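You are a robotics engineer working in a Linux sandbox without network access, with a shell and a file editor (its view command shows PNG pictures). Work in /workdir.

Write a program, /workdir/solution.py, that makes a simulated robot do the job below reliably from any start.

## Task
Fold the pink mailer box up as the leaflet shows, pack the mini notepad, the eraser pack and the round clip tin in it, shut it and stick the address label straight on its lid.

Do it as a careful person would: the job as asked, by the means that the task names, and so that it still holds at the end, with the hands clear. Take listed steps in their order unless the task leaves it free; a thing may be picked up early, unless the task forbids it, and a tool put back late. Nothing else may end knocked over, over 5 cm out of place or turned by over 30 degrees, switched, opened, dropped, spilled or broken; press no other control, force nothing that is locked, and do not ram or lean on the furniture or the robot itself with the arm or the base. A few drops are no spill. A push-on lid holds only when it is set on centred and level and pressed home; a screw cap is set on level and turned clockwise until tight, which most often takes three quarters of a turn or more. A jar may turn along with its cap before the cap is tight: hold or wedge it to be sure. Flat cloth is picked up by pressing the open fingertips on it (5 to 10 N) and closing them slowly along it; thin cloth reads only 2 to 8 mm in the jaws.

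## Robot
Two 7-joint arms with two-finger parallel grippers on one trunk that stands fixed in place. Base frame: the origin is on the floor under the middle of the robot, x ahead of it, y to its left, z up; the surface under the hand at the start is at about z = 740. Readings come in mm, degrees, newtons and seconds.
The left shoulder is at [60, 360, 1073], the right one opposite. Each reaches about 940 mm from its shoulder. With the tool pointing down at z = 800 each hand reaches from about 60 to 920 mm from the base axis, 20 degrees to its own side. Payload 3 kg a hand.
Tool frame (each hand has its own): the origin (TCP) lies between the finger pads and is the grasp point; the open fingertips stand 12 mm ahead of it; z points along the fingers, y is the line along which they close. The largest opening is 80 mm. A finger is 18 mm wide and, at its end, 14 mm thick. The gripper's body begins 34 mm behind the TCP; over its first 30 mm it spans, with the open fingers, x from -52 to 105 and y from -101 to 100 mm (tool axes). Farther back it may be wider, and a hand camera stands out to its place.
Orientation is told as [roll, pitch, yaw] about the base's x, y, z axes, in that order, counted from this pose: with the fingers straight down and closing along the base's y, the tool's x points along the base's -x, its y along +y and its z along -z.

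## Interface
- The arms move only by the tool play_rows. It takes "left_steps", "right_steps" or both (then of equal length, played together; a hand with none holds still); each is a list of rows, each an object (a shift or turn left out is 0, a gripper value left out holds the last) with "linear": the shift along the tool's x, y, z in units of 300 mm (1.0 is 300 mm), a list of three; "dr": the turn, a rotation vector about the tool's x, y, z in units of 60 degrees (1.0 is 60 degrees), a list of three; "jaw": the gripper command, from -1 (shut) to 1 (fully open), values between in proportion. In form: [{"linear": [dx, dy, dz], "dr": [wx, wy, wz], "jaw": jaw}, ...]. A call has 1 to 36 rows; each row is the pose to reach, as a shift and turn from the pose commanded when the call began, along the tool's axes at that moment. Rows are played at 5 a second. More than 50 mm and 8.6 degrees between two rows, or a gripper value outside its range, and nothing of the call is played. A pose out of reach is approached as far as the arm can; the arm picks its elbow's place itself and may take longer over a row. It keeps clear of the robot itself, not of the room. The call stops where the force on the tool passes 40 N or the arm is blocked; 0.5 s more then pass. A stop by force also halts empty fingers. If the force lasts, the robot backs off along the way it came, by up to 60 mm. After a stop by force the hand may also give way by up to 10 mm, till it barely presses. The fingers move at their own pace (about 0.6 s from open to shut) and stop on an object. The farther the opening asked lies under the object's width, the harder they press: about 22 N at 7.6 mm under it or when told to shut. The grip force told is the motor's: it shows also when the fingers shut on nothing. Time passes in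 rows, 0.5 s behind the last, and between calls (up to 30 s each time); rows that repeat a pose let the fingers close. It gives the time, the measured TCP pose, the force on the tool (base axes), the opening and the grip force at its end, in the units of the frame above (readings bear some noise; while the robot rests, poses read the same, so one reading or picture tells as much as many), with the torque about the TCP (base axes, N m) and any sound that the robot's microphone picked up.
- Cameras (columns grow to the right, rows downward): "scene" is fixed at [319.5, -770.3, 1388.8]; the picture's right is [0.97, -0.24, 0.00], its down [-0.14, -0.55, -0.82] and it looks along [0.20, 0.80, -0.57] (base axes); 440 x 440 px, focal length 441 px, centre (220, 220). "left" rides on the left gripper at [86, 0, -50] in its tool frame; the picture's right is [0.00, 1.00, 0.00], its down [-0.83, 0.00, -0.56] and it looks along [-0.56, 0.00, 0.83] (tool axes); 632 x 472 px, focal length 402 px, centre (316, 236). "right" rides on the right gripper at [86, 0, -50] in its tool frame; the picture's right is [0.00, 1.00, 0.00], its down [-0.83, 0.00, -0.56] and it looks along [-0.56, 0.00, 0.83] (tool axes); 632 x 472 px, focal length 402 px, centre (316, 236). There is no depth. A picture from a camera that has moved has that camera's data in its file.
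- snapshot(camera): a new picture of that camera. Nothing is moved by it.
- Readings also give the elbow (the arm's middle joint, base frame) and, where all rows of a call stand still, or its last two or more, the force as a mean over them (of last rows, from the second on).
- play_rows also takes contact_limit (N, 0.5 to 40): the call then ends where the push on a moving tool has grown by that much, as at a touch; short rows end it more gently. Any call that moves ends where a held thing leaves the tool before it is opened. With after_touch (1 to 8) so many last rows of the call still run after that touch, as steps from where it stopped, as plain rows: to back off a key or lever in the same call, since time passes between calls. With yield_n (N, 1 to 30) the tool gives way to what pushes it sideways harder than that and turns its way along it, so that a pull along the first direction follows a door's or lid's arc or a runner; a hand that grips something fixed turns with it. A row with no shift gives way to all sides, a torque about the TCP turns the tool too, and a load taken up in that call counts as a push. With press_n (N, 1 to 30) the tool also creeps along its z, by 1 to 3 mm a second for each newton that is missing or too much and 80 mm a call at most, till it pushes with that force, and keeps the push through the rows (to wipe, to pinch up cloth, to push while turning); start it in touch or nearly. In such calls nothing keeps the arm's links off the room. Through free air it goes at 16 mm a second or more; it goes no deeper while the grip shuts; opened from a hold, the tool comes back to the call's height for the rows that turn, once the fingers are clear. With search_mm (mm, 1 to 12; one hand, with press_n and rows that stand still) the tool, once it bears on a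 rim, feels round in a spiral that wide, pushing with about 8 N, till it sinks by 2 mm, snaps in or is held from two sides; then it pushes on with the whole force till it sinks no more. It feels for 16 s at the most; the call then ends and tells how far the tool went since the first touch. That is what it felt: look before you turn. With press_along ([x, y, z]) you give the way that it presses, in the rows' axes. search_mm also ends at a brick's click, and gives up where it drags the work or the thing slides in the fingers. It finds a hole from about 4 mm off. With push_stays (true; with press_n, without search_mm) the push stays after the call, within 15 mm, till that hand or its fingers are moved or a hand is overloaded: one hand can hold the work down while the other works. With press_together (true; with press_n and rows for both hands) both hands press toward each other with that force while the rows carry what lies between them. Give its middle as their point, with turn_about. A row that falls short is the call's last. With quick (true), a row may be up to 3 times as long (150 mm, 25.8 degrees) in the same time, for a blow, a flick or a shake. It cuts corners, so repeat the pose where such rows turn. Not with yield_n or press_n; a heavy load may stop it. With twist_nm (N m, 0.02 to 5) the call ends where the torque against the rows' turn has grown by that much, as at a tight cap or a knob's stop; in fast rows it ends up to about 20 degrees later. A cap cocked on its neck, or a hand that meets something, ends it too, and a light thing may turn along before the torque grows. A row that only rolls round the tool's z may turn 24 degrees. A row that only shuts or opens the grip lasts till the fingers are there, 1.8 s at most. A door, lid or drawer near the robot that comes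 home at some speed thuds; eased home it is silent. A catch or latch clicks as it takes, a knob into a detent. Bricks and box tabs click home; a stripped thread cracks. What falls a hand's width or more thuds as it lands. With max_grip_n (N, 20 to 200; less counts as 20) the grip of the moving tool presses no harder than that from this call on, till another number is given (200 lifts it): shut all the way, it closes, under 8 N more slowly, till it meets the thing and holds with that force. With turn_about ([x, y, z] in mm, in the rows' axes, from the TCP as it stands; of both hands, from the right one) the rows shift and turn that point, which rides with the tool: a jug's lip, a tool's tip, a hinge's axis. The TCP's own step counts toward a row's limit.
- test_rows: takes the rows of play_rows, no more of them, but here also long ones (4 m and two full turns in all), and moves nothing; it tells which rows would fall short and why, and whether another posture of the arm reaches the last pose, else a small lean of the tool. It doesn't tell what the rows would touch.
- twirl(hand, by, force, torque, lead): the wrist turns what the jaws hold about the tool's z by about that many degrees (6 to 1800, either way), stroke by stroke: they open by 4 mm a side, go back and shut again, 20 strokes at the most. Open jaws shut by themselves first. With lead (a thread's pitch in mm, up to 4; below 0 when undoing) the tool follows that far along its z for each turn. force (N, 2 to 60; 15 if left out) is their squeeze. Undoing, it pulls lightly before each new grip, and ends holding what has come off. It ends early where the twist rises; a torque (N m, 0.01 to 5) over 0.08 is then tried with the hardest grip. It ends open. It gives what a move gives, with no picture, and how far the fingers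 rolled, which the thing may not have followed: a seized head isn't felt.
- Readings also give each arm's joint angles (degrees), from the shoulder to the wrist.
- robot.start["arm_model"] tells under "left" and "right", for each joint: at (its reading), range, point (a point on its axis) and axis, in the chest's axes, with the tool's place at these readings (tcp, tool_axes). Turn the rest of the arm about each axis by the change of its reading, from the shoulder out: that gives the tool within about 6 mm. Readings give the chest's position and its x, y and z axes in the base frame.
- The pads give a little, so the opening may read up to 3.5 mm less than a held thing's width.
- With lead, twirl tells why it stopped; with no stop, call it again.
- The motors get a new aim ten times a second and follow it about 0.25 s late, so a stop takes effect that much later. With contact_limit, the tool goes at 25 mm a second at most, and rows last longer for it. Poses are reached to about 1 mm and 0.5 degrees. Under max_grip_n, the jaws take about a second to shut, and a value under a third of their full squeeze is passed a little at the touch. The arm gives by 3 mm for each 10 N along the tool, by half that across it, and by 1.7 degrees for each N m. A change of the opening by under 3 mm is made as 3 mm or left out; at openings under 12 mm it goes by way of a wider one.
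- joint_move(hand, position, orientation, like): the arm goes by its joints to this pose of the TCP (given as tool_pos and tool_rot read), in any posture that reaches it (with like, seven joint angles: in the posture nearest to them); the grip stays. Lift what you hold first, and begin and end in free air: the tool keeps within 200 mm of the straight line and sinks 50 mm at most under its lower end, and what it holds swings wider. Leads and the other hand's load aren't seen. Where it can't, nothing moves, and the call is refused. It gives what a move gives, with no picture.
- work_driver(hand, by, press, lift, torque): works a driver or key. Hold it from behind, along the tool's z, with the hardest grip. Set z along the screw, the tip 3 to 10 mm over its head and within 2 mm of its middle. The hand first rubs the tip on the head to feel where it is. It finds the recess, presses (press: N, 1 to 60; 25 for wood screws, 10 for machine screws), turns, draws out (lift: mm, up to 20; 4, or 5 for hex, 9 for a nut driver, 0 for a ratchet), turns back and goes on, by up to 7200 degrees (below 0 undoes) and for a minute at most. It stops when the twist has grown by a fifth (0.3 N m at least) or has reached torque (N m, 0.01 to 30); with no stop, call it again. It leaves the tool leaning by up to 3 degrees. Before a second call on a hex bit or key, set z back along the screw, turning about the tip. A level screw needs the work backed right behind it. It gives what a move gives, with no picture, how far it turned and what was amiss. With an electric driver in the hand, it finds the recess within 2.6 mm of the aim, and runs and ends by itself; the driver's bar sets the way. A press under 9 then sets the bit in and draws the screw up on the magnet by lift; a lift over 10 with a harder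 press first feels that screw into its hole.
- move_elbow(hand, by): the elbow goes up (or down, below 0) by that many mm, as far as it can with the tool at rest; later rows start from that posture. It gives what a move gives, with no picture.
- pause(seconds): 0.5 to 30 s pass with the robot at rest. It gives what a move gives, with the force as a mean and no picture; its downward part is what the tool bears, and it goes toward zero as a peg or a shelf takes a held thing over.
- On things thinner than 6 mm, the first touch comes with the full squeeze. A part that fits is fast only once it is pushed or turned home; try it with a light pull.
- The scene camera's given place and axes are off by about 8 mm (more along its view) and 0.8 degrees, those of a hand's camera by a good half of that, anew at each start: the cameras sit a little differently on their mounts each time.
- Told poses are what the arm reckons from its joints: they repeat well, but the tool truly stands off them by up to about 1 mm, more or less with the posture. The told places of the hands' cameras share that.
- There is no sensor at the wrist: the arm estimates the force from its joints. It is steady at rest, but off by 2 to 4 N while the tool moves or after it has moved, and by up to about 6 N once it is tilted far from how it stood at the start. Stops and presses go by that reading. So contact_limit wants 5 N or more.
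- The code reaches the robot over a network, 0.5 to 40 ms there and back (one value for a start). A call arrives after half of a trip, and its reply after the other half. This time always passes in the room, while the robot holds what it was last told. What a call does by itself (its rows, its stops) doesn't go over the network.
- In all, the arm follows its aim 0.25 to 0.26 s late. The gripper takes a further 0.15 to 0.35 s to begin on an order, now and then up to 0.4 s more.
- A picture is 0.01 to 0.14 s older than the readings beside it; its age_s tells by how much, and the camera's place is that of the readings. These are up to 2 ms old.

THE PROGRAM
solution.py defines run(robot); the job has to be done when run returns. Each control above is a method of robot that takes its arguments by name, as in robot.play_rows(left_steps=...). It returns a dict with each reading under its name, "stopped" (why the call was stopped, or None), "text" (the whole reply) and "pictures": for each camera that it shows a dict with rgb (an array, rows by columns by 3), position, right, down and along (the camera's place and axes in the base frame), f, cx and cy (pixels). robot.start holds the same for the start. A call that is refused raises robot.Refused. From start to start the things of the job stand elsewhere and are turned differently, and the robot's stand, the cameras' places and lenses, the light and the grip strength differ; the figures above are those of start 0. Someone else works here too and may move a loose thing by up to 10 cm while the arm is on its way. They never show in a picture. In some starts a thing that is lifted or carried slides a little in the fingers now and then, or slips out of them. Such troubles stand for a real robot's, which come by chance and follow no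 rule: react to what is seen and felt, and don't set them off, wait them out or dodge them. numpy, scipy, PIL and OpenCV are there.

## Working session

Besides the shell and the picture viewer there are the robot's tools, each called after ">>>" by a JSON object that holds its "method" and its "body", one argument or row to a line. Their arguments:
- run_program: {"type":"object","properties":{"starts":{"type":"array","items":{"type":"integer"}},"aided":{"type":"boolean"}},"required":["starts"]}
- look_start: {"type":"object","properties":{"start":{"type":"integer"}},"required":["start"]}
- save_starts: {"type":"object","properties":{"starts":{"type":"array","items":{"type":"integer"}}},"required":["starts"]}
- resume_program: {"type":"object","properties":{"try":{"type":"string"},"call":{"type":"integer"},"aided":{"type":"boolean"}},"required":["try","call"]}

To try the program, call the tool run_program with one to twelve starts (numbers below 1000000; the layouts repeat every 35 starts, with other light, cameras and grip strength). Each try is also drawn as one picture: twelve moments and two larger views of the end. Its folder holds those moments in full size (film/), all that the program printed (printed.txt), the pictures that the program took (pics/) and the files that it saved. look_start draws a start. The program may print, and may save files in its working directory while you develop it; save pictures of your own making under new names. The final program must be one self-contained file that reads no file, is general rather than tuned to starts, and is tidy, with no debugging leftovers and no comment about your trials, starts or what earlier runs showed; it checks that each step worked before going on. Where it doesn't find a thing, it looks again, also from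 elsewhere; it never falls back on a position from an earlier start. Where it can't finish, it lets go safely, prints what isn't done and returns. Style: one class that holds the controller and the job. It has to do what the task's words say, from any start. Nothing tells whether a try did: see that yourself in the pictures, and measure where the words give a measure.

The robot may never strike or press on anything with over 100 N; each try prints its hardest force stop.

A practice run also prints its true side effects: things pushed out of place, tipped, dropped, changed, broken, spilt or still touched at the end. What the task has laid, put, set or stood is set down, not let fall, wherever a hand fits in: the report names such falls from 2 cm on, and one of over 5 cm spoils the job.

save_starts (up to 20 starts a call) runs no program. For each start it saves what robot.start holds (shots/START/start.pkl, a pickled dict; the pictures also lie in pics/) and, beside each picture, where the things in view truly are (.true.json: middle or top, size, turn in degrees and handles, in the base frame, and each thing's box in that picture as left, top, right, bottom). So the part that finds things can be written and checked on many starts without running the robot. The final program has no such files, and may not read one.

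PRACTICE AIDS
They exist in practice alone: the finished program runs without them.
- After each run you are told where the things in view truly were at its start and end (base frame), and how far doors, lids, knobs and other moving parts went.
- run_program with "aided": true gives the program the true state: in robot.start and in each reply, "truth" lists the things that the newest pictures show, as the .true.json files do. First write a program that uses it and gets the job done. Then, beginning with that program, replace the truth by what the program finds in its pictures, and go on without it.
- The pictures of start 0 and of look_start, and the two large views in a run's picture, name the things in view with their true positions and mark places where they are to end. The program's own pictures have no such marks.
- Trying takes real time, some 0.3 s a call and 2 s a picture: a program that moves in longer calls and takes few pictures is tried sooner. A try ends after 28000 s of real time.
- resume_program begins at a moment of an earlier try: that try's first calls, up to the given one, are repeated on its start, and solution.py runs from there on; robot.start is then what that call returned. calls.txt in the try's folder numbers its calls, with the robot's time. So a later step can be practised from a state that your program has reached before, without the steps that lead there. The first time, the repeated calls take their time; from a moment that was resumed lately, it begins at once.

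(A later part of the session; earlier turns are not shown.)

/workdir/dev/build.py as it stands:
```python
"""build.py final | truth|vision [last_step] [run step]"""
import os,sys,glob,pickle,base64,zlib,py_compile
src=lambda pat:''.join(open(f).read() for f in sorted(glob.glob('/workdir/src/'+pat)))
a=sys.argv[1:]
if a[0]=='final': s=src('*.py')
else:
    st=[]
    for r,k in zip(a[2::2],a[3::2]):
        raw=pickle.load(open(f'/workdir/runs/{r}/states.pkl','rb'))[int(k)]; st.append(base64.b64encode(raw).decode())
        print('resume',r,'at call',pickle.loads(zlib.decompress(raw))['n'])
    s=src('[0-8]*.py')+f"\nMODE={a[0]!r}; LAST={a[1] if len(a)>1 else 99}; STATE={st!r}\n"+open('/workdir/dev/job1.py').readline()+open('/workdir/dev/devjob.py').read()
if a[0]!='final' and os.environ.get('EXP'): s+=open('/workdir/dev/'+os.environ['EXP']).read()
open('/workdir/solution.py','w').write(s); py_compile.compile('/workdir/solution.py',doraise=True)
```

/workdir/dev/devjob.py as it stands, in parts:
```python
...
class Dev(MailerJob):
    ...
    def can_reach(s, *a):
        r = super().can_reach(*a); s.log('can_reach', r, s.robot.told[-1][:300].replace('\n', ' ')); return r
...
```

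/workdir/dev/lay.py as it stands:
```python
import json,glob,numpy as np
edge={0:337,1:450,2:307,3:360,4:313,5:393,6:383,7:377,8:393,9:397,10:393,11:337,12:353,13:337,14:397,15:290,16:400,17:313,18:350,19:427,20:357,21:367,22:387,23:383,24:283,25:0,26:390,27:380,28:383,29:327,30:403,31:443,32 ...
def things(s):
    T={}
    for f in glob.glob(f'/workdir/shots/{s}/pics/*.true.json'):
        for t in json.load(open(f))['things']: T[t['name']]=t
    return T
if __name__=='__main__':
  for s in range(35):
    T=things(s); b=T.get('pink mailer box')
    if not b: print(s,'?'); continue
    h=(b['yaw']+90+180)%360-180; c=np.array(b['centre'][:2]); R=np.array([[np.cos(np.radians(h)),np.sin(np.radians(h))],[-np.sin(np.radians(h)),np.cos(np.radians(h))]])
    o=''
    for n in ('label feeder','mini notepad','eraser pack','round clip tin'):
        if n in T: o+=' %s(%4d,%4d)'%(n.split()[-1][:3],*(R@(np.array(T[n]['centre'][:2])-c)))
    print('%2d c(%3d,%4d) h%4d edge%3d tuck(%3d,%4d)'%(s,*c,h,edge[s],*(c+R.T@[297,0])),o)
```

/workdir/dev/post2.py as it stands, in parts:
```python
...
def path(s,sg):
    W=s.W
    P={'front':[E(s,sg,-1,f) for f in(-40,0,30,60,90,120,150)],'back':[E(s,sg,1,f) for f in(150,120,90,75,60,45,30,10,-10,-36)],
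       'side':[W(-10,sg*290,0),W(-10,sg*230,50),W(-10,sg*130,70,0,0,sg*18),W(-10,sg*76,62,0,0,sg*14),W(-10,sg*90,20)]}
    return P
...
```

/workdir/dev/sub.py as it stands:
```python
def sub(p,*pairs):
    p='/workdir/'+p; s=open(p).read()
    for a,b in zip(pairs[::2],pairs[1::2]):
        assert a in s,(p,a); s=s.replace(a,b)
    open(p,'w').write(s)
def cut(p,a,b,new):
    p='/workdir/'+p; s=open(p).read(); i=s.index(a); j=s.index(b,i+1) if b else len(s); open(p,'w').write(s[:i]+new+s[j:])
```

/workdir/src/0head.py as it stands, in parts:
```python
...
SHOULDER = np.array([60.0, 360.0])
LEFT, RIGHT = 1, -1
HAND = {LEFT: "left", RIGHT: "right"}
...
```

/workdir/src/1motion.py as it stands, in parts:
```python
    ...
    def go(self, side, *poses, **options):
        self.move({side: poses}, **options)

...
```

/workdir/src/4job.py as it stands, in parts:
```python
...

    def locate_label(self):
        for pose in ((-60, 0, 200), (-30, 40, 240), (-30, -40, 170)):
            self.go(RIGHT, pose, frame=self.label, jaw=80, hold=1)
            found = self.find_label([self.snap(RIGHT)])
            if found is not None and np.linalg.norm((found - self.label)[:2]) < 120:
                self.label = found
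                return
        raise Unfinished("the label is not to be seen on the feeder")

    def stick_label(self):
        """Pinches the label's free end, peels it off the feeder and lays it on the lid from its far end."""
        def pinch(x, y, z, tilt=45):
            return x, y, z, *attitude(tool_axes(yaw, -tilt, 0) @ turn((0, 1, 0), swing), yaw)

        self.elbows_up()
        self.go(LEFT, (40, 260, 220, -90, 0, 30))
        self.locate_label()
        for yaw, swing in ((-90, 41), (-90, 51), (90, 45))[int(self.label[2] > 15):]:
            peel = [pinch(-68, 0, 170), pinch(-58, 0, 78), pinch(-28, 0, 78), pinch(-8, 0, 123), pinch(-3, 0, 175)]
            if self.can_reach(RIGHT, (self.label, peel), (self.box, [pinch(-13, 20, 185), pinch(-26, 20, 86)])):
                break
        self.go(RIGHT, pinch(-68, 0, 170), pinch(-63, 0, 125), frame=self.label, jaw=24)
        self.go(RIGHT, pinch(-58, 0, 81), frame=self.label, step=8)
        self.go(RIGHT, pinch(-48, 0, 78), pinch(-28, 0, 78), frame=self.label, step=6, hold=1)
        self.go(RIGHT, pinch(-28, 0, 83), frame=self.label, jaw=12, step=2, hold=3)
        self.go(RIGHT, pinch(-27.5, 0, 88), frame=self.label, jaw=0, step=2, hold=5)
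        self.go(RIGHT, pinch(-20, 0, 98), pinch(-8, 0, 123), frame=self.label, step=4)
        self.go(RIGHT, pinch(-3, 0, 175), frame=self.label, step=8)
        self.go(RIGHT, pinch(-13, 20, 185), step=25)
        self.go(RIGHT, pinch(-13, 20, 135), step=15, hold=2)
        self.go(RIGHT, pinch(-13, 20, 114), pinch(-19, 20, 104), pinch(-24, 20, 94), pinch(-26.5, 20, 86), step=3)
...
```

```bash
cd /workdir && sed -n 60,160p src/5work.py; sed -n '/def find_label/,/^    def /p' src/2vision.py; grep -n "can_reach" src/*.py; python - <<'E'
import sys; sys.path.insert(0,'dev')
from lay import things
import numpy as np
o=[]
for s in range(35):
    l=things(s).get('address label')
    if l: o.append((int(np.hypot(l['centre'][0]-60,l['centre'][1]+360)),s,int((l['yaw']+180)%180-90)))
print(sorted(o))
E
```

```text
                return
            self.box = start[0]
            self.folds.update(start[1])
        raise Unfinished("the box is not to be seen in the shape that it should have")

    def track_things(self):
        """Notes where the latest pictures show the loose things, as someone may have moved them."""
        for name, pose in self.things.items():
            found = self.find_thing(name, self.views)
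            if found is not None and 10 < np.linalg.norm((found - pose)[:2]) < 130:
                self.things[name] = found

    def is_packed(self, name):
        floor = place(self.box, np.mgrid[-50:51:4, -82:83:4].reshape(2, -1).T)
        seen = self.votes(self.views, [name], np.insert(floor, 2, TABLE + 19, 1)) > 0.5
        return 16 * seen.sum() > 0.2 * np.prod(THINGS[name])

    def is_labelled(self):
        lid = np.insert(place(self.box, np.mgrid[-54:55:2, -82:83:2].reshape(2, -1).T), 2, TABLE + 71, 1)
        paper = self.votes(self.views, ["grey"], lid) > self.votes(self.views, ["card"], lid) + 0.5
        return 4 * paper.sum() > 0.6 * 64 * 80

    def back_off(self):
        """Opens the fingers if they are round something, and takes the hands away, whichever can go first."""
        self.holder = None
        for side in HAND:
            self.aim[side] = self.measured(side, self.aim[side][3])
        waiting = list(HAND)
        for height, side in itertools.product((275, 275, 100), HAND):
            if side in waiting:
                try:
                    width = self.sense(side, "width")
                    if width > 6 or width > 1.5 and self.sense(side, "grasp_force") > 5:
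                        self.go(side, self.here(side), jaw=80 if width < 30 else min(width + 20, 80), hold=3)
                    self.rise(side, height)
                    self.park(side)
                    waiting.remove(side)
                except (Stuck, self.robot.Refused):
                    pass

    def recover(self, creases):
        """Takes the hands away after trouble, and sees how the box and these of its creases stand now."""
        for _ in range(3):
            self.back_off()
            try:
                return self.measure({name: (self.folds[name], 95) for name in creases})
            except (Stuck, self.robot.Refused) as trouble:
                print(f"look at the box: {trouble}")
        raise Unfinished("the hands do not come clear")

    def achieve(self, what, action, done, stage=None, creases=()):
        """Does a step, and does it again while it has not worked, with the box elsewhere if its place is at fault."""
        for attempt in range(5):
            try:
                if stage and stage != self.stage:
                    self.go_to_stage(stage)
                    self.stage = stage
                action()
            except (Stuck, self.robot.Refused) as trouble:
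                print(f"{what}: {trouble}")
                self.recover(creases)
                if attempt or "reach" in str(trouble):
                    self.awkward.setdefault(stage, []).append(self.box)
                    self.stage = None
            if done():
                return
        raise Unfinished(what)

    def steps(self):
        """The job's steps in their order: what, how, the check, the stage it is part of and the creases it moves."""
        def bending(what, action, stage, least, *creases):
            return what, action, lambda: min(self.folds[name] for name in creases) > least, stage, creases

        yield bending("raise the front wall", self.fold_front_wall, "front wall", 12, "front")
        yield bending("fold the front wall", self.fold_front_wall, "front wall", 50, "front")
        yield bending("raise the lid", self.raise_lid, "back wall", 8, "back")
        yield bending("fold the back wall", self.fold_back_wall, "back wall", 78, "back")
        yield bending("crease the front wall", self.crease_front_wall, "front crease", 78, "front")
        for side in (RIGHT, LEFT):
            name = HAND[side]
            for end in EAR_PATHS:
                ear = f"{name} {end} ear"
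                yield bending(f"fold the {ear}", lambda: self.fold_ear(side, end), f"{name} side", 60, ear)
            self.clicks = 0
            yield (f"fold the {name} wall", lambda: self.fold_side_wall(side), lambda: self.clicks, f"{name} side",
                   [f"{name} {part}" for part in ("wall", "ridge", "inner wall")])
        yield "make room for packing", self.elbows_up, lambda: self.stage == "closing", "closing"
        for name in PACKING:
            yield f"pack the {name}", lambda: self.pack(name), lambda: self.is_packed(name)
        yield bending("fold the lid's flaps", self.fold_lid_flaps, None, 55, "left wing", "right wing", "tuck")
        yield bending("shut the lid", self.shut_lid, None, 80, "lid")
        yield "stick the label on", self.stick_label, self.is_labelled

    def work(self):
        try:
            self.survey()
            for step in self.steps():
                self.achieve(*step)
        except (Unfinished, Stuck, self.robot.Refused) as trouble:
            self.back_off()
            print(f"Not done: {trouble}")
    def find_label(self, views, height=75.0):
        """The pose of the label; on the feeder its heading points from the free end into the feeder."""
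        found = []
        for view in views:
            bright = np.percentile(view["light"][self.pixels_of(view, "wood") | self.pixels_of(view, "card")], 60)
            paper = ~self.pixels_of(view, "wood") & (abs(view["pink"]) < 0.3 * view["light"])
            for gain in (1.1, 1.35):
                for outline in self.patches(view, paper & (view["light"] > gain * bright), height, 64 * 80):
                    middle, sides, angle = cv2.minAreaRect(outline)
                    angle += 90 * (sides[1] > sides[0])
                    misfit = abs(np.sort(sides) - (64, 80)).max()
                    ends = np.array([place(np.r_[middle, angle + flip], rectangle(55, 85, -35, 35)) for flip in (0, 180)])
                    light = self.sample(view["light"], self.project(view, np.insert(ends, 2, TABLE + height, 2)), 255)
                    if misfit < 7:
                        distance = np.linalg.norm(self.camera(view)[0] - [*middle, TABLE + height])
                        found.append((misfit + distance / 100, *middle, wrap(angle + 180 * light.mean(1).argmin())))
        return np.array(min(found)[1:]) if found else None

    def map_table(self, views):
src/1motion.py:50:    def can_reach(self, side, *legs):
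src/4job.py:483:            if self.can_reach(RIGHT, (self.label, peel), (self.box, [pinch(-13, 20, 185), pinch(-26, 20, 86)])):
[(321, 2, -16), (330, 24, 40), (359, 4, 26), (364, 20, -27), (391, 12, 16), (398, 22, -3), (400, 13, -20), (411, 27, -19), (427, 21, -13), (432, 3, 35), (432, 8, 2), (433, 29, 3), (442, 16, -32), (446, 28, 21), (450, 14, -3), (474, 32, 33), (481, 26, -14), (491, 34, 4), (510, 18, -38), (511, 17, -23), (515, 31, 14), (527, 5, 18), (528, 33, 26), (533, 15, 29), (535, 11, 19), (546, 6, -21), (561, 10, 19), (564, 0, -14), (602, 9, -37), (606, 1, -23), (619, 30, -9), (622, 7, -29), (667, 19, 25), (809, 25, 16)]
```

```bash
cd /workdir && python - <<'E'
import sys; sys.path.insert(0,'dev')
from sub import *
sub('src/4job.py',
'''    def locate_label(self):
        for pose in ((-60, 0, 200), (-30, 40, 240), (-30, -40, 170)):
            self.go(RIGHT, pose, frame=self.label, jaw=80, hold=1)
''','''    def locate_label(self, cramped):
        for x, y, z in ((-60, 0, 200), (-30, 40, 240), (-30, -40, 170)):
            self.go(RIGHT, (x + 50 * cramped, y, z, 0, 15 * cramped, 0), frame=self.label, jaw=80, hold=1)
''',
'''        self.locate_label()
        for yaw, swing in ((-90, 41), (-90, 51), (90, 45))[int(self.label[2] > 15):]:
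            peel = [pinch(-68, 0, 170), pinch(-58, 0, 78), pinch(-28, 0, 78), pinch(-8, 0, 123), pinch(-3, 0, 175)]
            if self.can_reach(RIGHT, (self.label, peel), (self.box, [pinch(-13, 20, 185), pinch(-26, 20, 86)])):
                break
        self.go(RIGHT, pinch(-68, 0, 170), pinch(-63, 0, 125), frame=self.label, jaw=24)
''','''        # Close to the shoulder the hand looks and turns farther out, or the elbow would swing in against the trunk.
        cramped = np.clip((430 - np.linalg.norm(self.label[:2] - SHOULDER * (1, RIGHT))) / 100, 0, 1.3)
        self.locate_label(cramped)
        holds = ((-90, 41), (-90, 51), (-90, 60), (90, 45))[int(self.label[2] > 15):]
        for yaw, swing in (*holds, holds[0]):
            way = [pinch(-68 + 128 * cramped, 20 * cramped, 170 + 30 * cramped), pinch(-68, 0, 170), pinch(-63, 0, 125)]
            peel = [pinch(-58, 0, 78), pinch(-28, 0, 78), pinch(-8, 0, 123), pinch(-3, 0, 175)]
            if self.can_reach(RIGHT, (self.label, way + peel), (self.box, [pinch(-13, 20, 185), pinch(-26, 20, 86)])):
                break
        self.go(RIGHT, *way, frame=self.label, jaw=24)
''')
sub('src/5work.py',
'''        for height, side in itertools.product((275, 275, 100), HAND):
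            if side in waiting:
                try:
''','''        for (height, elbow), side in itertools.product(((275, 0), (275, 150), (100, 0)), HAND):
            if side in waiting:
                try:
                    if elbow:
                        self.reading = self.robot.move_elbow(hand=HAND[side], by=elbow)
''')
E
grep -n "^SHOULDER" src/0head.py; python dev/build.py vision 18 088_start2 18
```

```text
21:SHOULDER = np.array([60.0, 360.0])
resume 088_start2 at call 478
```

>>> {"method": "resume_program", "body": {
  "try": "088_start2",
  "call": 478,
  "aided": true
}}

```text
start 2: the program ran to its end; ended at 1083 s after 48 calls; force stops 0; side effects: none; picture: runs/095_start2/film.png
truly, at the start (base frame, mm): pink mailer box middle [468.0, 29.0, 741.0], turned -83.0 degrees; mini notepad middle [643.0, 296.0, 748.0], turned -14.0 degrees; pink mailer box inside top [472.0, 29.0, 743.0], turned -83.0 degrees; eraser pack middle [541.0, 234.0, 748.0], turned -27.0 degrees; round clip tin middle [554.0, 346.0, 748.0], turned -68.0 degrees; address label middle [381.0, -371.0, 815.0], turned -106.0 degrees; pink mailer box right back ear middle [571.0, -75.0, 741.0], turned to 0.0 degrees (shut 90.0, open 0.0); pink mailer box right outer wall middle [483.0, -98.0, 741.0], turned to -0.0 degrees (shut 90.0, open 0.0); pink mailer box right wall top middle [488.0, -136.0, 741.0], turned to 0.0 degrees (shut 90.0, open 0.0); pink mailer box right inner wall middle [492.0, -173.0, 741.0], turned to 0.0 degrees (shut 90.0, open 0.0); pink mailer box right lid wing middle [660.0, -56.0, 741.0], turned to 0.0 degrees (shut 90.0, open 0.0); pink mailer box back wall middle [558.0, 40.0, 741.0], turned to -0.0 degrees (shut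 90.0, open 0.0); pink mailer box right front ear middle [393.0, -97.0, 741.0], turned to -0.0 degrees (shut 90.0, open 0.0); pink mailer box lid middle [647.0, 50.0, 741.0], turned to -0.0 degrees (shut 90.0, open 0.0); pink mailer box front wall middle [378.0, 18.0, 741.0], turned to 0.0 degrees (shut 90.0, open 0.0); pink mailer box tuck flap middle [732.0, 61.0, 741.0], turned to -0.0 degrees (shut 90.0, open 0.0)
truly, at the end (base frame, mm): address label middle [529.0, -85.0, 810.0], turned -95.0 degrees; pink mailer box right wall top middle [521.0, -157.0, 811.0], turned to 88.6 degrees (shut 90.0, open 0.0); pink mailer box left wall top middle [539.0, 23.0, 810.0], turned to 91.9 degrees (shut 90.0, open 0.0); pink mailer box right outer wall middle [520.0, -160.0, 776.0], turned to 89.6 degrees (shut 90.0, open 0.0); pink mailer box right lid wing middle [524.0, -143.0, 783.0], turned to 103.0 degrees (shut 90.0, open 0.0); label feeder middle [422.0, -383.0, 777.0], turned -106.0 degrees; pink mailer box right inner wall middle [521.0, -153.0, 777.0], turned to 90.8 degrees (shut 90.0, open 0.0); pink mailer box left outer wall middle [539.0, 26.0, 776.0], turned to 89.6 degrees (shut 90.0, open 0.0); pink mailer box left lid wing middle [539.0, 11.0, 783.0], turned to 98.3 degrees (shut 90.0, open 0.0); pink mailer box left inner wall middle [538.0, 19.0, 776.0], turned to 87.5 degrees (shut 90.0, open 0.0); pink mailer box lid middle [530.0, -67.0, 808.0], turned to 91.5 degrees (shut 90.0, open 0.0); pink mailer box back wall middle [585.0, -73.0, 776.0], turned to 90.9 degrees (shut 90.0, open 0.0); pink mailer box front wall middle [473.0, -62.0, 776.0], turned to 89.4 degrees (shut 90.0, open 0.0); pink mailer box tuck flap middle [476.0, -62.0,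 775.0], turned to 88.1 degrees (shut 90.0, open 0.0); yellow drawer frame middle [520.0, -540.0, 763.0], turned -90.0 degrees; leaflet middle [886.0, 78.0, 873.0], turned -88.0 degrees
truly, parts that move: pink mailer box right back ear turns from 90 (shut) to 0 (open) degrees: 0 at the start, 0 to 0 on the way, 0 at the end; pink mailer box right outer wall turns from 90 (shut) to 0 (open) degrees: -0 at the start, -0 to 89.6 on the way, 89.6 at the end; pink mailer box right wall top turns from 90 (shut) to 0 (open) degrees: 0 at the start, 0 to 88.8 on the way, 88.6 at the end; pink mailer box right inner wall turns from 90 (shut) to 0 (open) degrees: 0 at the start, 0 to 90.8 on the way, 90.8 at the end; pink mailer box right lid wing turns from 90 (shut) to 0 (open) degrees: 0 at the start, 0 to 103.1 on the way, 103 at the end; pink mailer box back wall turns from 90 (shut) to 0 (open) degrees: -0 at the start, -0 to 91.1 on the way, 90.9 at the end; pink mailer box right front ear turns from 90 (shut) to 0 (open) degrees: -0 at the start, -0 to -0 on the way, -0 at the end; pink mailer box lid turns from 90 (shut) to 0 (open) degrees: -0 at the start, -0 to 91.5 on the way, 91.5 at the end
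end t=1080 step 18
```

```bash
cd /workdir && python dev/build.py vision
```

```text
(no output)
```

>>> {"method": "run_program", "body": {
  "starts": [49,59,36,41,42,43,45,46,50,51],
  "aided": true
}}

```text
start 49: the program ran to its end; ended at 1458 s after 710 calls; force stops 0; side effects: none; picture: runs/096_start49/film.png
truly, at the start (base frame, mm): pink mailer box middle [633.0, -19.0, 741.0], turned 40.0 degrees; mini notepad middle [596.0, 362.0, 748.0], turned 118.0 degrees; pink mailer box inside top [631.0, -16.0, 743.0], turned 40.0 degrees; eraser pack middle [772.0, 322.0, 748.0], turned 80.0 degrees; round clip tin middle [719.0, 391.0, 748.0], turned 179.0 degrees; address label middle [505.0, -291.0, 815.0], turned -93.0 degrees; label feeder middle [548.0, -293.0, 777.0], turned -93.0 degrees; pink mailer box left front ear middle [602.0, -162.0, 741.0], turned to -0.0 degrees (shut 90.0, open 0.0); pink mailer box right lid wing middle [600.0, 188.0, 741.0], turned to 0.0 degrees (shut 90.0, open 0.0); pink mailer box left wall top middle [506.0, -126.0, 741.0], turned to 0.0 degrees (shut 90.0, open 0.0); pink mailer box left outer wall middle [535.0, -102.0, 741.0], turned to -0.0 degrees (shut 90.0, open 0.0); pink mailer box left inner wall middle [477.0, -150.0, 741.0], turned to 0.0 degrees (shut 90.0, open 0.0); pink mailer box tuck flap middle [462.0, 185.0, 741.0], turned to -0.0 degrees (shut 90.0, open 0.0); pink mailer box front wall middle [691.0, -89.0, 741.0], turned to 0.0 degrees (shut 90.0, open 0.0); pink mailer box lid middle [517.0, 119.0, 741.0], turned to -0.0 degrees (shut 90.0, open 0.0); pink mailer box left back ear middle [487.0, -25.0, 741.0], turned to 0.0 degrees (shut 90.0, open 0.0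)
truly, at the end (base frame, mm): address label middle [551.0, 5.0, 810.0], turned -88.0 degrees; pink mailer box left wall top middle [545.0, 115.0, 811.0], turned to 87.1 degrees (shut 90.0, open 0.0); pink mailer box right wall top middle [548.0, -65.0, 811.0], turned to 87.9 degrees (shut 90.0, open 0.0); label feeder middle [549.0, -293.0, 777.0], turned -93.0 degrees; pink mailer box left lid wing middle [547.0, 103.0, 783.0], turned to 98.3 degrees (shut 90.0, open 0.0); pink mailer box left outer wall middle [545.0, 118.0, 776.0], turned to 89.6 degrees (shut 90.0, open 0.0); pink mailer box right outer wall middle [548.0, -69.0, 776.0], turned to 89.6 degrees (shut 90.0, open 0.0); pink mailer box left inner wall middle [545.0, 111.0, 777.0], turned to 92.3 degrees (shut 90.0, open 0.0); pink mailer box right lid wing middle [549.0, -51.0, 783.0], turned to 103.0 degrees (shut 90.0, open 0.0); pink mailer box right inner wall middle [547.0, -62.0, 777.0], turned to 91.5 degrees (shut 90.0, open 0.0); pink mailer box lid middle [547.0, 25.0, 808.0], turned to 91.5 degrees (shut 90.0, open 0.0); pink mailer box back wall middle [602.0, 25.0, 776.0], turned to 90.9 degrees (shut 90.0, open 0.0); pink mailer box front wall middle [490.0, 24.0, 776.0], turned to 89.4 degrees (shut 90.0, open 0.0); pink mailer box tuck flap middle [493.0, 24.0, 775.0], turned to 88.1 degrees (shut 90.0, open 0.0); purple drawer frame middle [495.0, -490.0, 763.0], turned -90.0 degrees; yellow drawer frame middle [620.0, -490.0, 763.0], turned -90.0 degrees
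truly, parts that move: pink mailer box left front ear turns from 90 (shut) to 0 (open) degrees: -0 at the start, -45 to 152.4 on the way, 89.5 at the end; pink mailer box right lid wing turns from 90 (shut) to 0 (open) degrees: 0 at the start, 0 to 172 on the way, 103 at the end; pink mailer box left wall top turns from 90 (shut) to 0 (open) degrees: 0 at the start, -0.6 to 89.9 on the way, 87.1 at the end; pink mailer box left outer wall turns from 90 (shut) to 0 (open) degrees: -0 at the start, -0.3 to 90.5 on the way, 89.6 at the end; pink mailer box left inner wall turns from 90 (shut) to 0 (open) degrees: 0 at the start, -0.2 to 139.4 on the way, 92.3 at the end; pink mailer box tuck flap turns from 90 (shut) to 0 (open) degrees: -0 at the start, -0 to 114.7 on the way, 88.1 at the end; pink mailer box front wall turns from 90 (shut) to 0 (open) degrees: 0 at the start, 0 to 152.8 on the way, 89.4 at the end; pink mailer box lid turns from 90 (shut) to 0 (open) degrees: -0 at the start, -1.9 to 91.5 on the way, 91.5 at the end
18 survey [634 -19.4 130] [0.5 395 -90 -445] [507 -291 -2.9]
end t=1456 step 18

start 59: the program ran to its end; ended at 1291 s after 629 calls; force stops 0; side effects: none; picture: runs/096_start59/film.png
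truly, at the start (base frame, mm): pink mailer box middle [543.0, -48.0, 741.0], turned 40.0 degrees; mini notepad middle [353.0, 287.0, 748.0], turned -81.0 degrees; pink mailer box inside top [540.0, -45.0, 743.0], turned 40.0 degrees; eraser pack middle [637.0, 267.0, 748.0], turned -80.0 degrees; round clip tin middle [475.0, 289.0, 748.0], turned -154.0 degrees; address label middle [389.0, -393.0, 815.0], turned -50.0 degrees; pink mailer box right lid wing middle [508.0, 159.0, 741.0], turned to 0.0 degrees (shut 90.0, open 0.0); pink mailer box front wall middle [602.0, -117.0, 741.0], turned to 0.0 degrees (shut 90.0, open 0.0); pink mailer box right front ear middle [689.0, -42.0, 741.0], turned to -0.0 degrees (shut 90.0, open 0.0); pink mailer box left front ear middle [513.0, -191.0, 741.0], turned to -0.0 degrees (shut 90.0, open 0.0); pink mailer box right back ear middle [573.0, 95.0, 741.0], turned to 0.0 degrees (shut 90.0, open 0.0); pink mailer box right outer wall middle [640.0, 35.0, 741.0], turned to -0.0 degrees (shut 90.0, open 0.0); pink mailer box left outer wall middle [445.0, -131.0, 741.0], turned to -0.0 degrees (shut 90.0, open 0.0); pink mailer box tuck flap middle [371.0, 155.0, 741.0], turned to -0.0 degrees (shut 90.0, open 0.0); pink mailer box right inner wall middle [698.0, 83.0, 741.0], turned to 0.0 degrees (shut 90.0, open 0.0); pink mailer box lid middle [426.0, 89.0, 741.0], turned to -0.0 degrees (shut 90.0, open 0.0)
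truly, at the end (base frame, mm): address label middle [503.0, -27.0, 810.0], turned -93.0 degrees; pink mailer box left wall top middle [509.0, 83.0, 811.0], turned to 86.3 degrees (shut 90.0, open 0.0); pink mailer box right wall top middle [497.0, -97.0, 811.0], turned to 87.6 degrees (shut 90.0, open 0.0); pink mailer box left lid wing middle [510.0, 71.0, 783.0], turned to 98.7 degrees (shut 90.0, open 0.0); pink mailer box left outer wall middle [509.0, 87.0, 776.0], turned to 89.6 degrees (shut 90.0, open 0.0); pink mailer box right outer wall middle [497.0, -100.0, 776.0], turned to 89.6 degrees (shut 90.0, open 0.0); pink mailer box left inner wall middle [508.0, 80.0, 777.0], turned to 93.1 degrees (shut 90.0, open 0.0); pink mailer box right lid wing middle [500.0, -83.0, 783.0], turned to 103.0 degrees (shut 90.0, open 0.0); pink mailer box right inner wall middle [498.0, -93.0, 777.0], turned to 91.8 degrees (shut 90.0, open 0.0); pink mailer box lid middle [503.0, -7.0, 808.0], turned to 91.5 degrees (shut 90.0, open 0.0); label feeder middle [422.0, -365.0, 777.0], turned -50.0 degrees; pink mailer box front wall middle [446.0, -3.0, 776.0], turned to 89.4 degrees (shut 90.0, open 0.0); pink mailer box tuck flap middle [449.0, -3.0, 775.0], turned to 88.1 degrees (shut 90.0, open 0.0); pink mailer box back wall middle [559.0, -10.0, 776.0], turned to 90.9 degrees (shut 90.0, open 0.0); yellow drawer frame middle [520.0, -540.0, 763.0], turned -90.0 degrees; leaflet middle [878.0, 82.0, 873.0], turned -92.0 degrees
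truly, parts that move: pink mailer box right lid wing turns from 90 (shut) to 0 (open) degrees: 0 at the start, 0 to 172 on the way, 103 at the end; pink mailer box front wall turns from 90 (shut) to 0 (open) degrees: 0 at the start, 0 to 152.9 on the way, 89.4 at the end; pink mailer box right front ear turns from 90 (shut) to 0 (open) degrees: -0 at the start, -42.3 to 159.7 on the way, 89.5 at the end; pink mailer box left front ear turns from 90 (shut) to 0 (open) degrees: -0 at the start, -45.2 to 151.1 on the way, 89.5 at the end; pink mailer box right back ear turns from 90 (shut) to 0 (open) degrees: 0 at the start, -44.3 to 153.7 on the way, 89.5 at the end; pink mailer box right outer wall turns from 90 (shut) to 0 (open) degrees: -0 at the start, -0 to 90.4 on the way, 89.6 at the end; pink mailer box left outer wall turns from 90 (shut) to 0 (open) degrees: -0 at the start, -0.1 to 90.5 on the way, 89.6 at the end; pink mailer box tuck flap turns from 90 (shut) to 0 (open) degrees: -0 at the start, -0 to 114.7 on the way, 88.1 at the end
19 survey [543 -48 130] [0 293 -90 -397] [387 -393 40]
  ! fold_side_wall 1292 row 5 (right hand): the held thing left the tool
  ! latch 1312 row 7 (right hand): the held thing left the tool
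  ! latch 1312 row 5 (right hand): the held thing left the tool
  ! fold_side_wall 1292 row 5 (left hand): the held thing left the tool
  ! latch 1312 row 4 (left hand): the held thing left the tool
  ! latch 1312 row 4 (left hand): the held thing left the tool
  ! fold_lid_flaps 1375 row 5 (right hand): the held thing left the tool
end t=1288 step 18

start 36: the program ran to its end; ended at 1038 s after 480 calls; force stops 0; side effects: none; picture: runs/096_start36/film.png
truly, at the start (base frame, mm): pink mailer box middle [607.0, -60.0, 741.0], turned -117.0 degrees; mini notepad middle [726.0, 217.0, 748.0], turned -160.0 degrees; pink mailer box inside top [611.0, -62.0, 743.0], turned -117.0 degrees; eraser pack middle [855.0, 203.0, 748.0], turned -130.0 degrees; round clip tin middle [612.0, 246.0, 748.0], turned 17.0 degrees; address label middle [666.0, -373.0, 815.0], turned -113.0 degrees; pink mailer box right back ear middle [634.0, -203.0, 741.0], turned to 0.0 degrees (shut 90.0, open 0.0); pink mailer box right wall top middle [531.0, -207.0, 741.0], turned to 0.0 degrees (shut 90.0, open 0.0); pink mailer box right outer wall middle [549.0, -174.0, 741.0], turned to -0.0 degrees (shut 90.0, open 0.0); pink mailer box right inner wall middle [514.0, -240.0, 741.0], turned to 0.0 degrees (shut 90.0, open 0.0); pink mailer box right lid wing middle [718.0, -238.0, 741.0], turned to 0.0 degrees (shut 90.0, open 0.0); label feeder middle [706.0, -390.0, 777.0], turned -113.0 degrees; pink mailer box right front ear middle [475.0, -121.0, 741.0], turned to -0.0 degrees (shut 90.0, open 0.0); pink mailer box back wall middle [688.0, -101.0, 741.0], turned to -0.0 degrees (shut 90.0, open 0.0); pink mailer box left front ear middle [580.0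, 83.0, 741.0], turned to -0.0 degrees (shut 90.0, open 0.0); pink mailer box lid middle [768.0, -142.0, 741.0], turned to -0.0 degrees (shut 90.0, open 0.0)
truly, at the end (base frame, mm): address label middle [547.0, -61.0, 810.0], turned -94.0 degrees; pink mailer box left wall top middle [545.0, 52.0, 811.0], turned to 86.6 degrees (shut 90.0, open 0.0); pink mailer box right wall top middle [533.0, -128.0, 811.0], turned to 88.2 degrees (shut 90.0, open 0.0); pink mailer box left lid wing middle [546.0, 40.0, 783.0], turned to 98.8 degrees (shut 90.0, open 0.0); pink mailer box left outer wall middle [545.0, 55.0, 776.0], turned to 89.6 degrees (shut 90.0, open 0.0); pink mailer box left inner wall middle [544.0, 48.0, 777.0], turned to 92.8 degrees (shut 90.0, open 0.0); pink mailer box right outer wall middle [533.0, -131.0, 776.0], turned to 89.6 degrees (shut 90.0, open 0.0); pink mailer box right lid wing middle [536.0, -114.0, 783.0], turned to 103.1 degrees (shut 90.0, open 0.0); pink mailer box right inner wall middle [533.0, -124.0, 777.0], turned to 91.2 degrees (shut 90.0, open 0.0); pink mailer box lid middle [539.0, -38.0, 808.0], turned to 91.5 degrees (shut 90.0, open 0.0); pink mailer box front wall middle [482.0, -34.0, 776.0], turned to 89.4 degrees (shut 90.0, open 0.0); pink mailer box tuck flap middle [485.0, -34.0, 775.0], turned to 88.1 degrees (shut 90.0, open 0.0); pink mailer box back wall middle [595.0, -41.0, 776.0], turned to 90.9 degrees (shut 90.0, open 0.0); label feeder middle [706.0, -390.0, 777.0], turned -113.0 degrees
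truly, parts that move: pink mailer box right back ear turns from 90 (shut) to 0 (open) degrees: 0 at the start, -43.6 to 154.4 on the way, 89.5 at the end; pink mailer box right wall top turns from 90 (shut) to 0 (open) degrees: 0 at the start, 0 to 89.7 on the way, 88.2 at the end; pink mailer box right outer wall turns from 90 (shut) to 0 (open) degrees: -0 at the start, -0 to 90.5 on the way, 89.6 at the end; pink mailer box right inner wall turns from 90 (shut) to 0 (open) degrees: 0 at the start, 0 to 140.4 on the way, 91.2 at the end; pink mailer box right lid wing turns from 90 (shut) to 0 (open) degrees: 0 at the start, 0 to 172 on the way, 103.1 at the end; pink mailer box right front ear turns from 90 (shut) to 0 (open) degrees: -0 at the start, -43.1 to 159.9 on the way, 89.5 at the end; pink mailer box back wall turns from 90 (shut) to 0 (open) degrees: -0 at the start, -0.1 to 153.2 on the way, 90.9 at the end; pink mailer box left front ear turns from 90 (shut) to 0 (open) degrees: -0 at the start, -46.2 to 151.1 on the way, 89.5 at the end
18 survey [606 -59 -27] [0 443 -90 -346] [666 -372 -23]
  ! fold_side_wall 1292 row 5 (right hand): the held thing left the tool
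  ! latch 1312 row 7 (right hand): the held thing left the tool
  ! fold_side_wall 1292 row 5 (left hand): the held thing left the tool
end t=1038 step 18

start 41: the program ran to its end; ended at 1138 s after 561 calls; force stops 2, the hardest at 40 N; side effects: none; picture: runs/096_start41/film.png
truly, at the start (base frame, mm): pink mailer box middle [519.0, -132.0, 741.0], turned -103.0 degrees; mini notepad middle [472.0, 183.0, 748.0], turned 111.0 degrees; pink mailer box inside top [523.0, -133.0, 743.0], turned -103.0 degrees; eraser pack middle [689.0, 28.0, 748.0], turned 160.0 degrees; round clip tin middle [655.0, 176.0, 748.0], turned -87.0 degrees; address label middle [595.0, -470.0, 815.0], turned -111.0 degrees; pink mailer box right inner wall middle [475.0, -330.0, 741.0], turned to 0.0 degrees (shut 90.0, open 0.0); pink mailer box right wall top middle [483.0, -294.0, 741.0], turned to 0.0 degrees (shut 90.0, open 0.0); pink mailer box right outer wall middle [491.0, -257.0, 741.0], turned to -0.0 degrees (shut 90.0, open 0.0); pink mailer box left inner wall middle [563.0, 66.0, 741.0], turned to 0.0 degrees (shut 90.0, open 0.0); pink mailer box right front ear middle [407.0, -225.0, 741.0], turned to -0.0 degrees (shut 90.0, open 0.0); pink mailer box right back ear middle [582.0, -264.0, 741.0], turned to 0.0 degrees (shut 90.0, open 0.0); pink mailer box left wall top middle [555.0, 30.0, 741.0], turned to 0.0 degrees (shut 90.0, open 0.0); pink mailer box left outer wall middle [547.0, -7.0, 741.0], turned to -0.0 degrees (shut 90.0, open 0.0); pink mailer box left front ear middle [457.0, 0.0, 741.0], turned to -0.0 degrees (shut 90.0, open 0.0); label feeder middle [635.0, -486.0, 777.0], turned -111.0 degrees
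truly, at the end (base frame, mm): address label middle [557.0, -114.0, 810.0], turned -91.0 degrees; pink mailer box right wall top middle [555.0, -186.0, 811.0], turned to 87.3 degrees (shut 90.0, open 0.0); pink mailer box left wall top middle [558.0, -6.0, 811.0], turned to 85.6 degrees (shut 90.0, open 0.0); pink mailer box right lid wing middle [557.0, -172.0, 783.0], turned to 103.0 degrees (shut 90.0, open 0.0); pink mailer box right outer wall middle [555.0, -190.0, 776.0], turned to 89.6 degrees (shut 90.0, open 0.0); pink mailer box right inner wall middle [555.0, -182.0, 777.0], turned to 92.1 degrees (shut 90.0, open 0.0); pink mailer box lid middle [557.0, -96.0, 808.0], turned to 91.5 degrees (shut 90.0, open 0.0); pink mailer box left outer wall middle [558.0, -3.0, 776.0], turned to 89.6 degrees (shut 90.0, open 0.0); pink mailer box left lid wing middle [560.0, -18.0, 783.0], turned to 98.0 degrees (shut 90.0, open 0.0); pink mailer box left inner wall middle [558.0, -10.0, 777.0], turned to 93.8 degrees (shut 90.0, open 0.0); pink mailer box front wall middle [500.0, -95.0, 776.0], turned to 89.4 degrees (shut 90.0, open 0.0); pink mailer box tuck flap middle [503.0, -95.0, 775.0], turned to 88.1 degrees (shut 90.0, open 0.0); pink mailer box back wall middle [612.0, -97.0, 776.0], turned to 90.9 degrees (shut 90.0, open 0.0); label feeder middle [635.0, -486.0, 777.0], turned -111.0 degrees
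truly, parts that move: pink mailer box right inner wall turns from 90 (shut) to 0 (open) degrees: 0 at the start, -0.1 to 140.7 on the way, 92.1 at the end; pink mailer box right wall top turns from 90 (shut) to 0 (open) degrees: 0 at the start, -0.1 to 89.2 on the way, 87.3 at the end; pink mailer box right outer wall turns from 90 (shut) to 0 (open) degrees: -0 at the start, -0.1 to 90.4 on the way, 89.6 at the end; pink mailer box left inner wall turns from 90 (shut) to 0 (open) degrees: 0 at the start, -0.2 to 139.8 on the way, 93.8 at the end; pink mailer box right front ear turns from 90 (shut) to 0 (open) degrees: -0 at the start, -41.2 to 161.4 on the way, 89.5 at the end; pink mailer box right back ear turns from 90 (shut) to 0 (open) degrees: 0 at the start, -43.1 to 151.3 on the way, 89.5 at the end; pink mailer box left wall top turns from 90 (shut) to 0 (open) degrees: 0 at the start, -0.6 to 88.2 on the way, 85.6 at the end; pink mailer box left outer wall turns from 90 (shut) to 0 (open) degrees: -0 at the start, -0.1 to 90.5 on the way, 89.6 at the end
44 survey [519 -132 -12.7] [0 392 -90 -253] [594 -471 -21]
  ! fold_ear 1220 row 12 (left hand): the force on the tool passed its limit at 40 N (the readings are from after the stop)
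fold the right front ear: stopped in row 12 (left hand): the force on the tool passed its limit at 40 N (the readings are from after the stop); the commanded pose is now the measured one
  step 6 fold the right front ear tries 2
  ! fold_side_wall 1292 row 5 (right hand): the held thing left the tool
  ! latch 1312 row 7 (right hand): the held thing left the tool
  ! fold_side_wall 1292 row 4 (left hand): the held thing left the tool
  ! pack 1042 row 1 (left hand): the held thing left the tool
pack the notepad: stopped in row 1 (left hand): the held thing left the tool; the commanded pose is now the measured one
  step 13 pack the notepad tries 2
  ! fold_lid_flaps 1375 row 4 (right hand): the held thing left the tool
  ! pat_label 1458 row 5 (right hand): the force on the tool passed its limit at 40 N (the readings are from after the stop)
stick the label on: stopped in row 5 (right hand): the force on the tool passed its limit at 40 N (the readings are from after the stop); the commanded pose is now the measured one
end t=1137 step 18

start 42: the program ran to its end; ended at 838 s after 424 calls; force stops 0; side effects: none; picture: runs/096_start42/film.png
truly, at the start (base frame, mm): pink mailer box middle [524.0, -4.0, 741.0], turned -93.0 degrees; mini notepad middle [581.0, 305.0, 748.0], turned 60.0 degrees; pink mailer box inside top [528.0, -4.0, 743.0], turned -93.0 degrees; eraser pack middle [679.0, 272.0, 748.0], turned 94.0 degrees; round clip tin middle [833.0, 225.0, 748.0], turned 26.0 degrees; address label middle [669.0, -231.0, 815.0], turned -119.0 degrees; pink mailer box right outer wall middle [518.0, -132.0, 741.0], turned to -0.0 degrees (shut 90.0, open 0.0); pink mailer box right back ear middle [608.0, -123.0, 741.0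], turned to 0.0 degrees (shut 90.0, open 0.0); pink mailer box right wall top middle [516.0, -169.0, 741.0], turned to 0.0 degrees (shut 90.0, open 0.0); pink mailer box right inner wall middle [514.0, -207.0, 741.0], turned to 0.0 degrees (shut 90.0, open 0.0); pink mailer box right front ear middle [429.0, -114.0, 741.0], turned to -0.0 degrees (shut 90.0, open 0.0); pink mailer box left inner wall middle [534.0, 199.0, 741.0], turned to 0.0 degrees (shut 90.0, open 0.0); pink mailer box back wall middle [615.0, -8.0, 741.0], turned to -0.0 degrees (shut 90.0, open 0.0); label feeder middle [707.0, -251.0, 777.0], turned -119.0 degrees; pink mailer box right lid wing middle [699.0, -120.0, 741.0], turned to 0.0 degrees (shut 90.0, open 0.0); pink mailer box left wall top middle [532.0, 162.0, 741.0], turned to 0.0 degrees (shut 90.0, open 0.0)
truly, at the end (base frame, mm): pink mailer box middle [560.0, 187.0, 742.0], turned -101.0 degrees; mini notepad middle [759.0, 351.0, 748.0], turned 60.0 degrees; pink mailer box inside top [564.0, 187.0, 743.0], turned -101.0 degrees; eraser pack middle [749.0, 150.0, 748.0], turned 94.0 degrees; round clip tin middle [833.0, 225.0, 748.0], turned 26.0 degrees; address label middle [669.0, -231.0, 815.0], turned -119.0 degrees; label feeder middle [707.0, -251.0, 777.0], turned -119.0 degrees; pink mailer box left inner wall middle [600.0, 387.0, 742.0], turned to 0.4 degrees (shut 90.0, open 0.0); pink mailer box left lid wing middle [694.0, 270.0, 848.0], turned to 0.3 degrees (shut 90.0, open 0.0); pink mailer box left front ear middle [515.0, 312.0, 773.0], turned to -18.8 degrees (shut 90.0, open 0.0); pink mailer box left wall top middle [593.0, 350.0, 742.0], turned to 0.9 degrees (shut 90.0, open 0.0); pink mailer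 box left outer wall middle [585.0, 313.0, 742.0], turned to -0.0 degrees (shut 90.0, open 0.0); pink mailer box left back ear middle [655.0, 285.0, 771.0], turned to -14.0 degrees (shut 90.0, open 0.0); purple drawer frame middle [495.0, -540.0, 763.0], turned -90.0 degrees; yellow drawer frame middle [620.0, -540.0, 763.0], turned -90.0 degrees; pink mailer box lid middle [673.0, 165.0, 848.0], turned to -20.8 degrees (shut 90.0, open 0.0)
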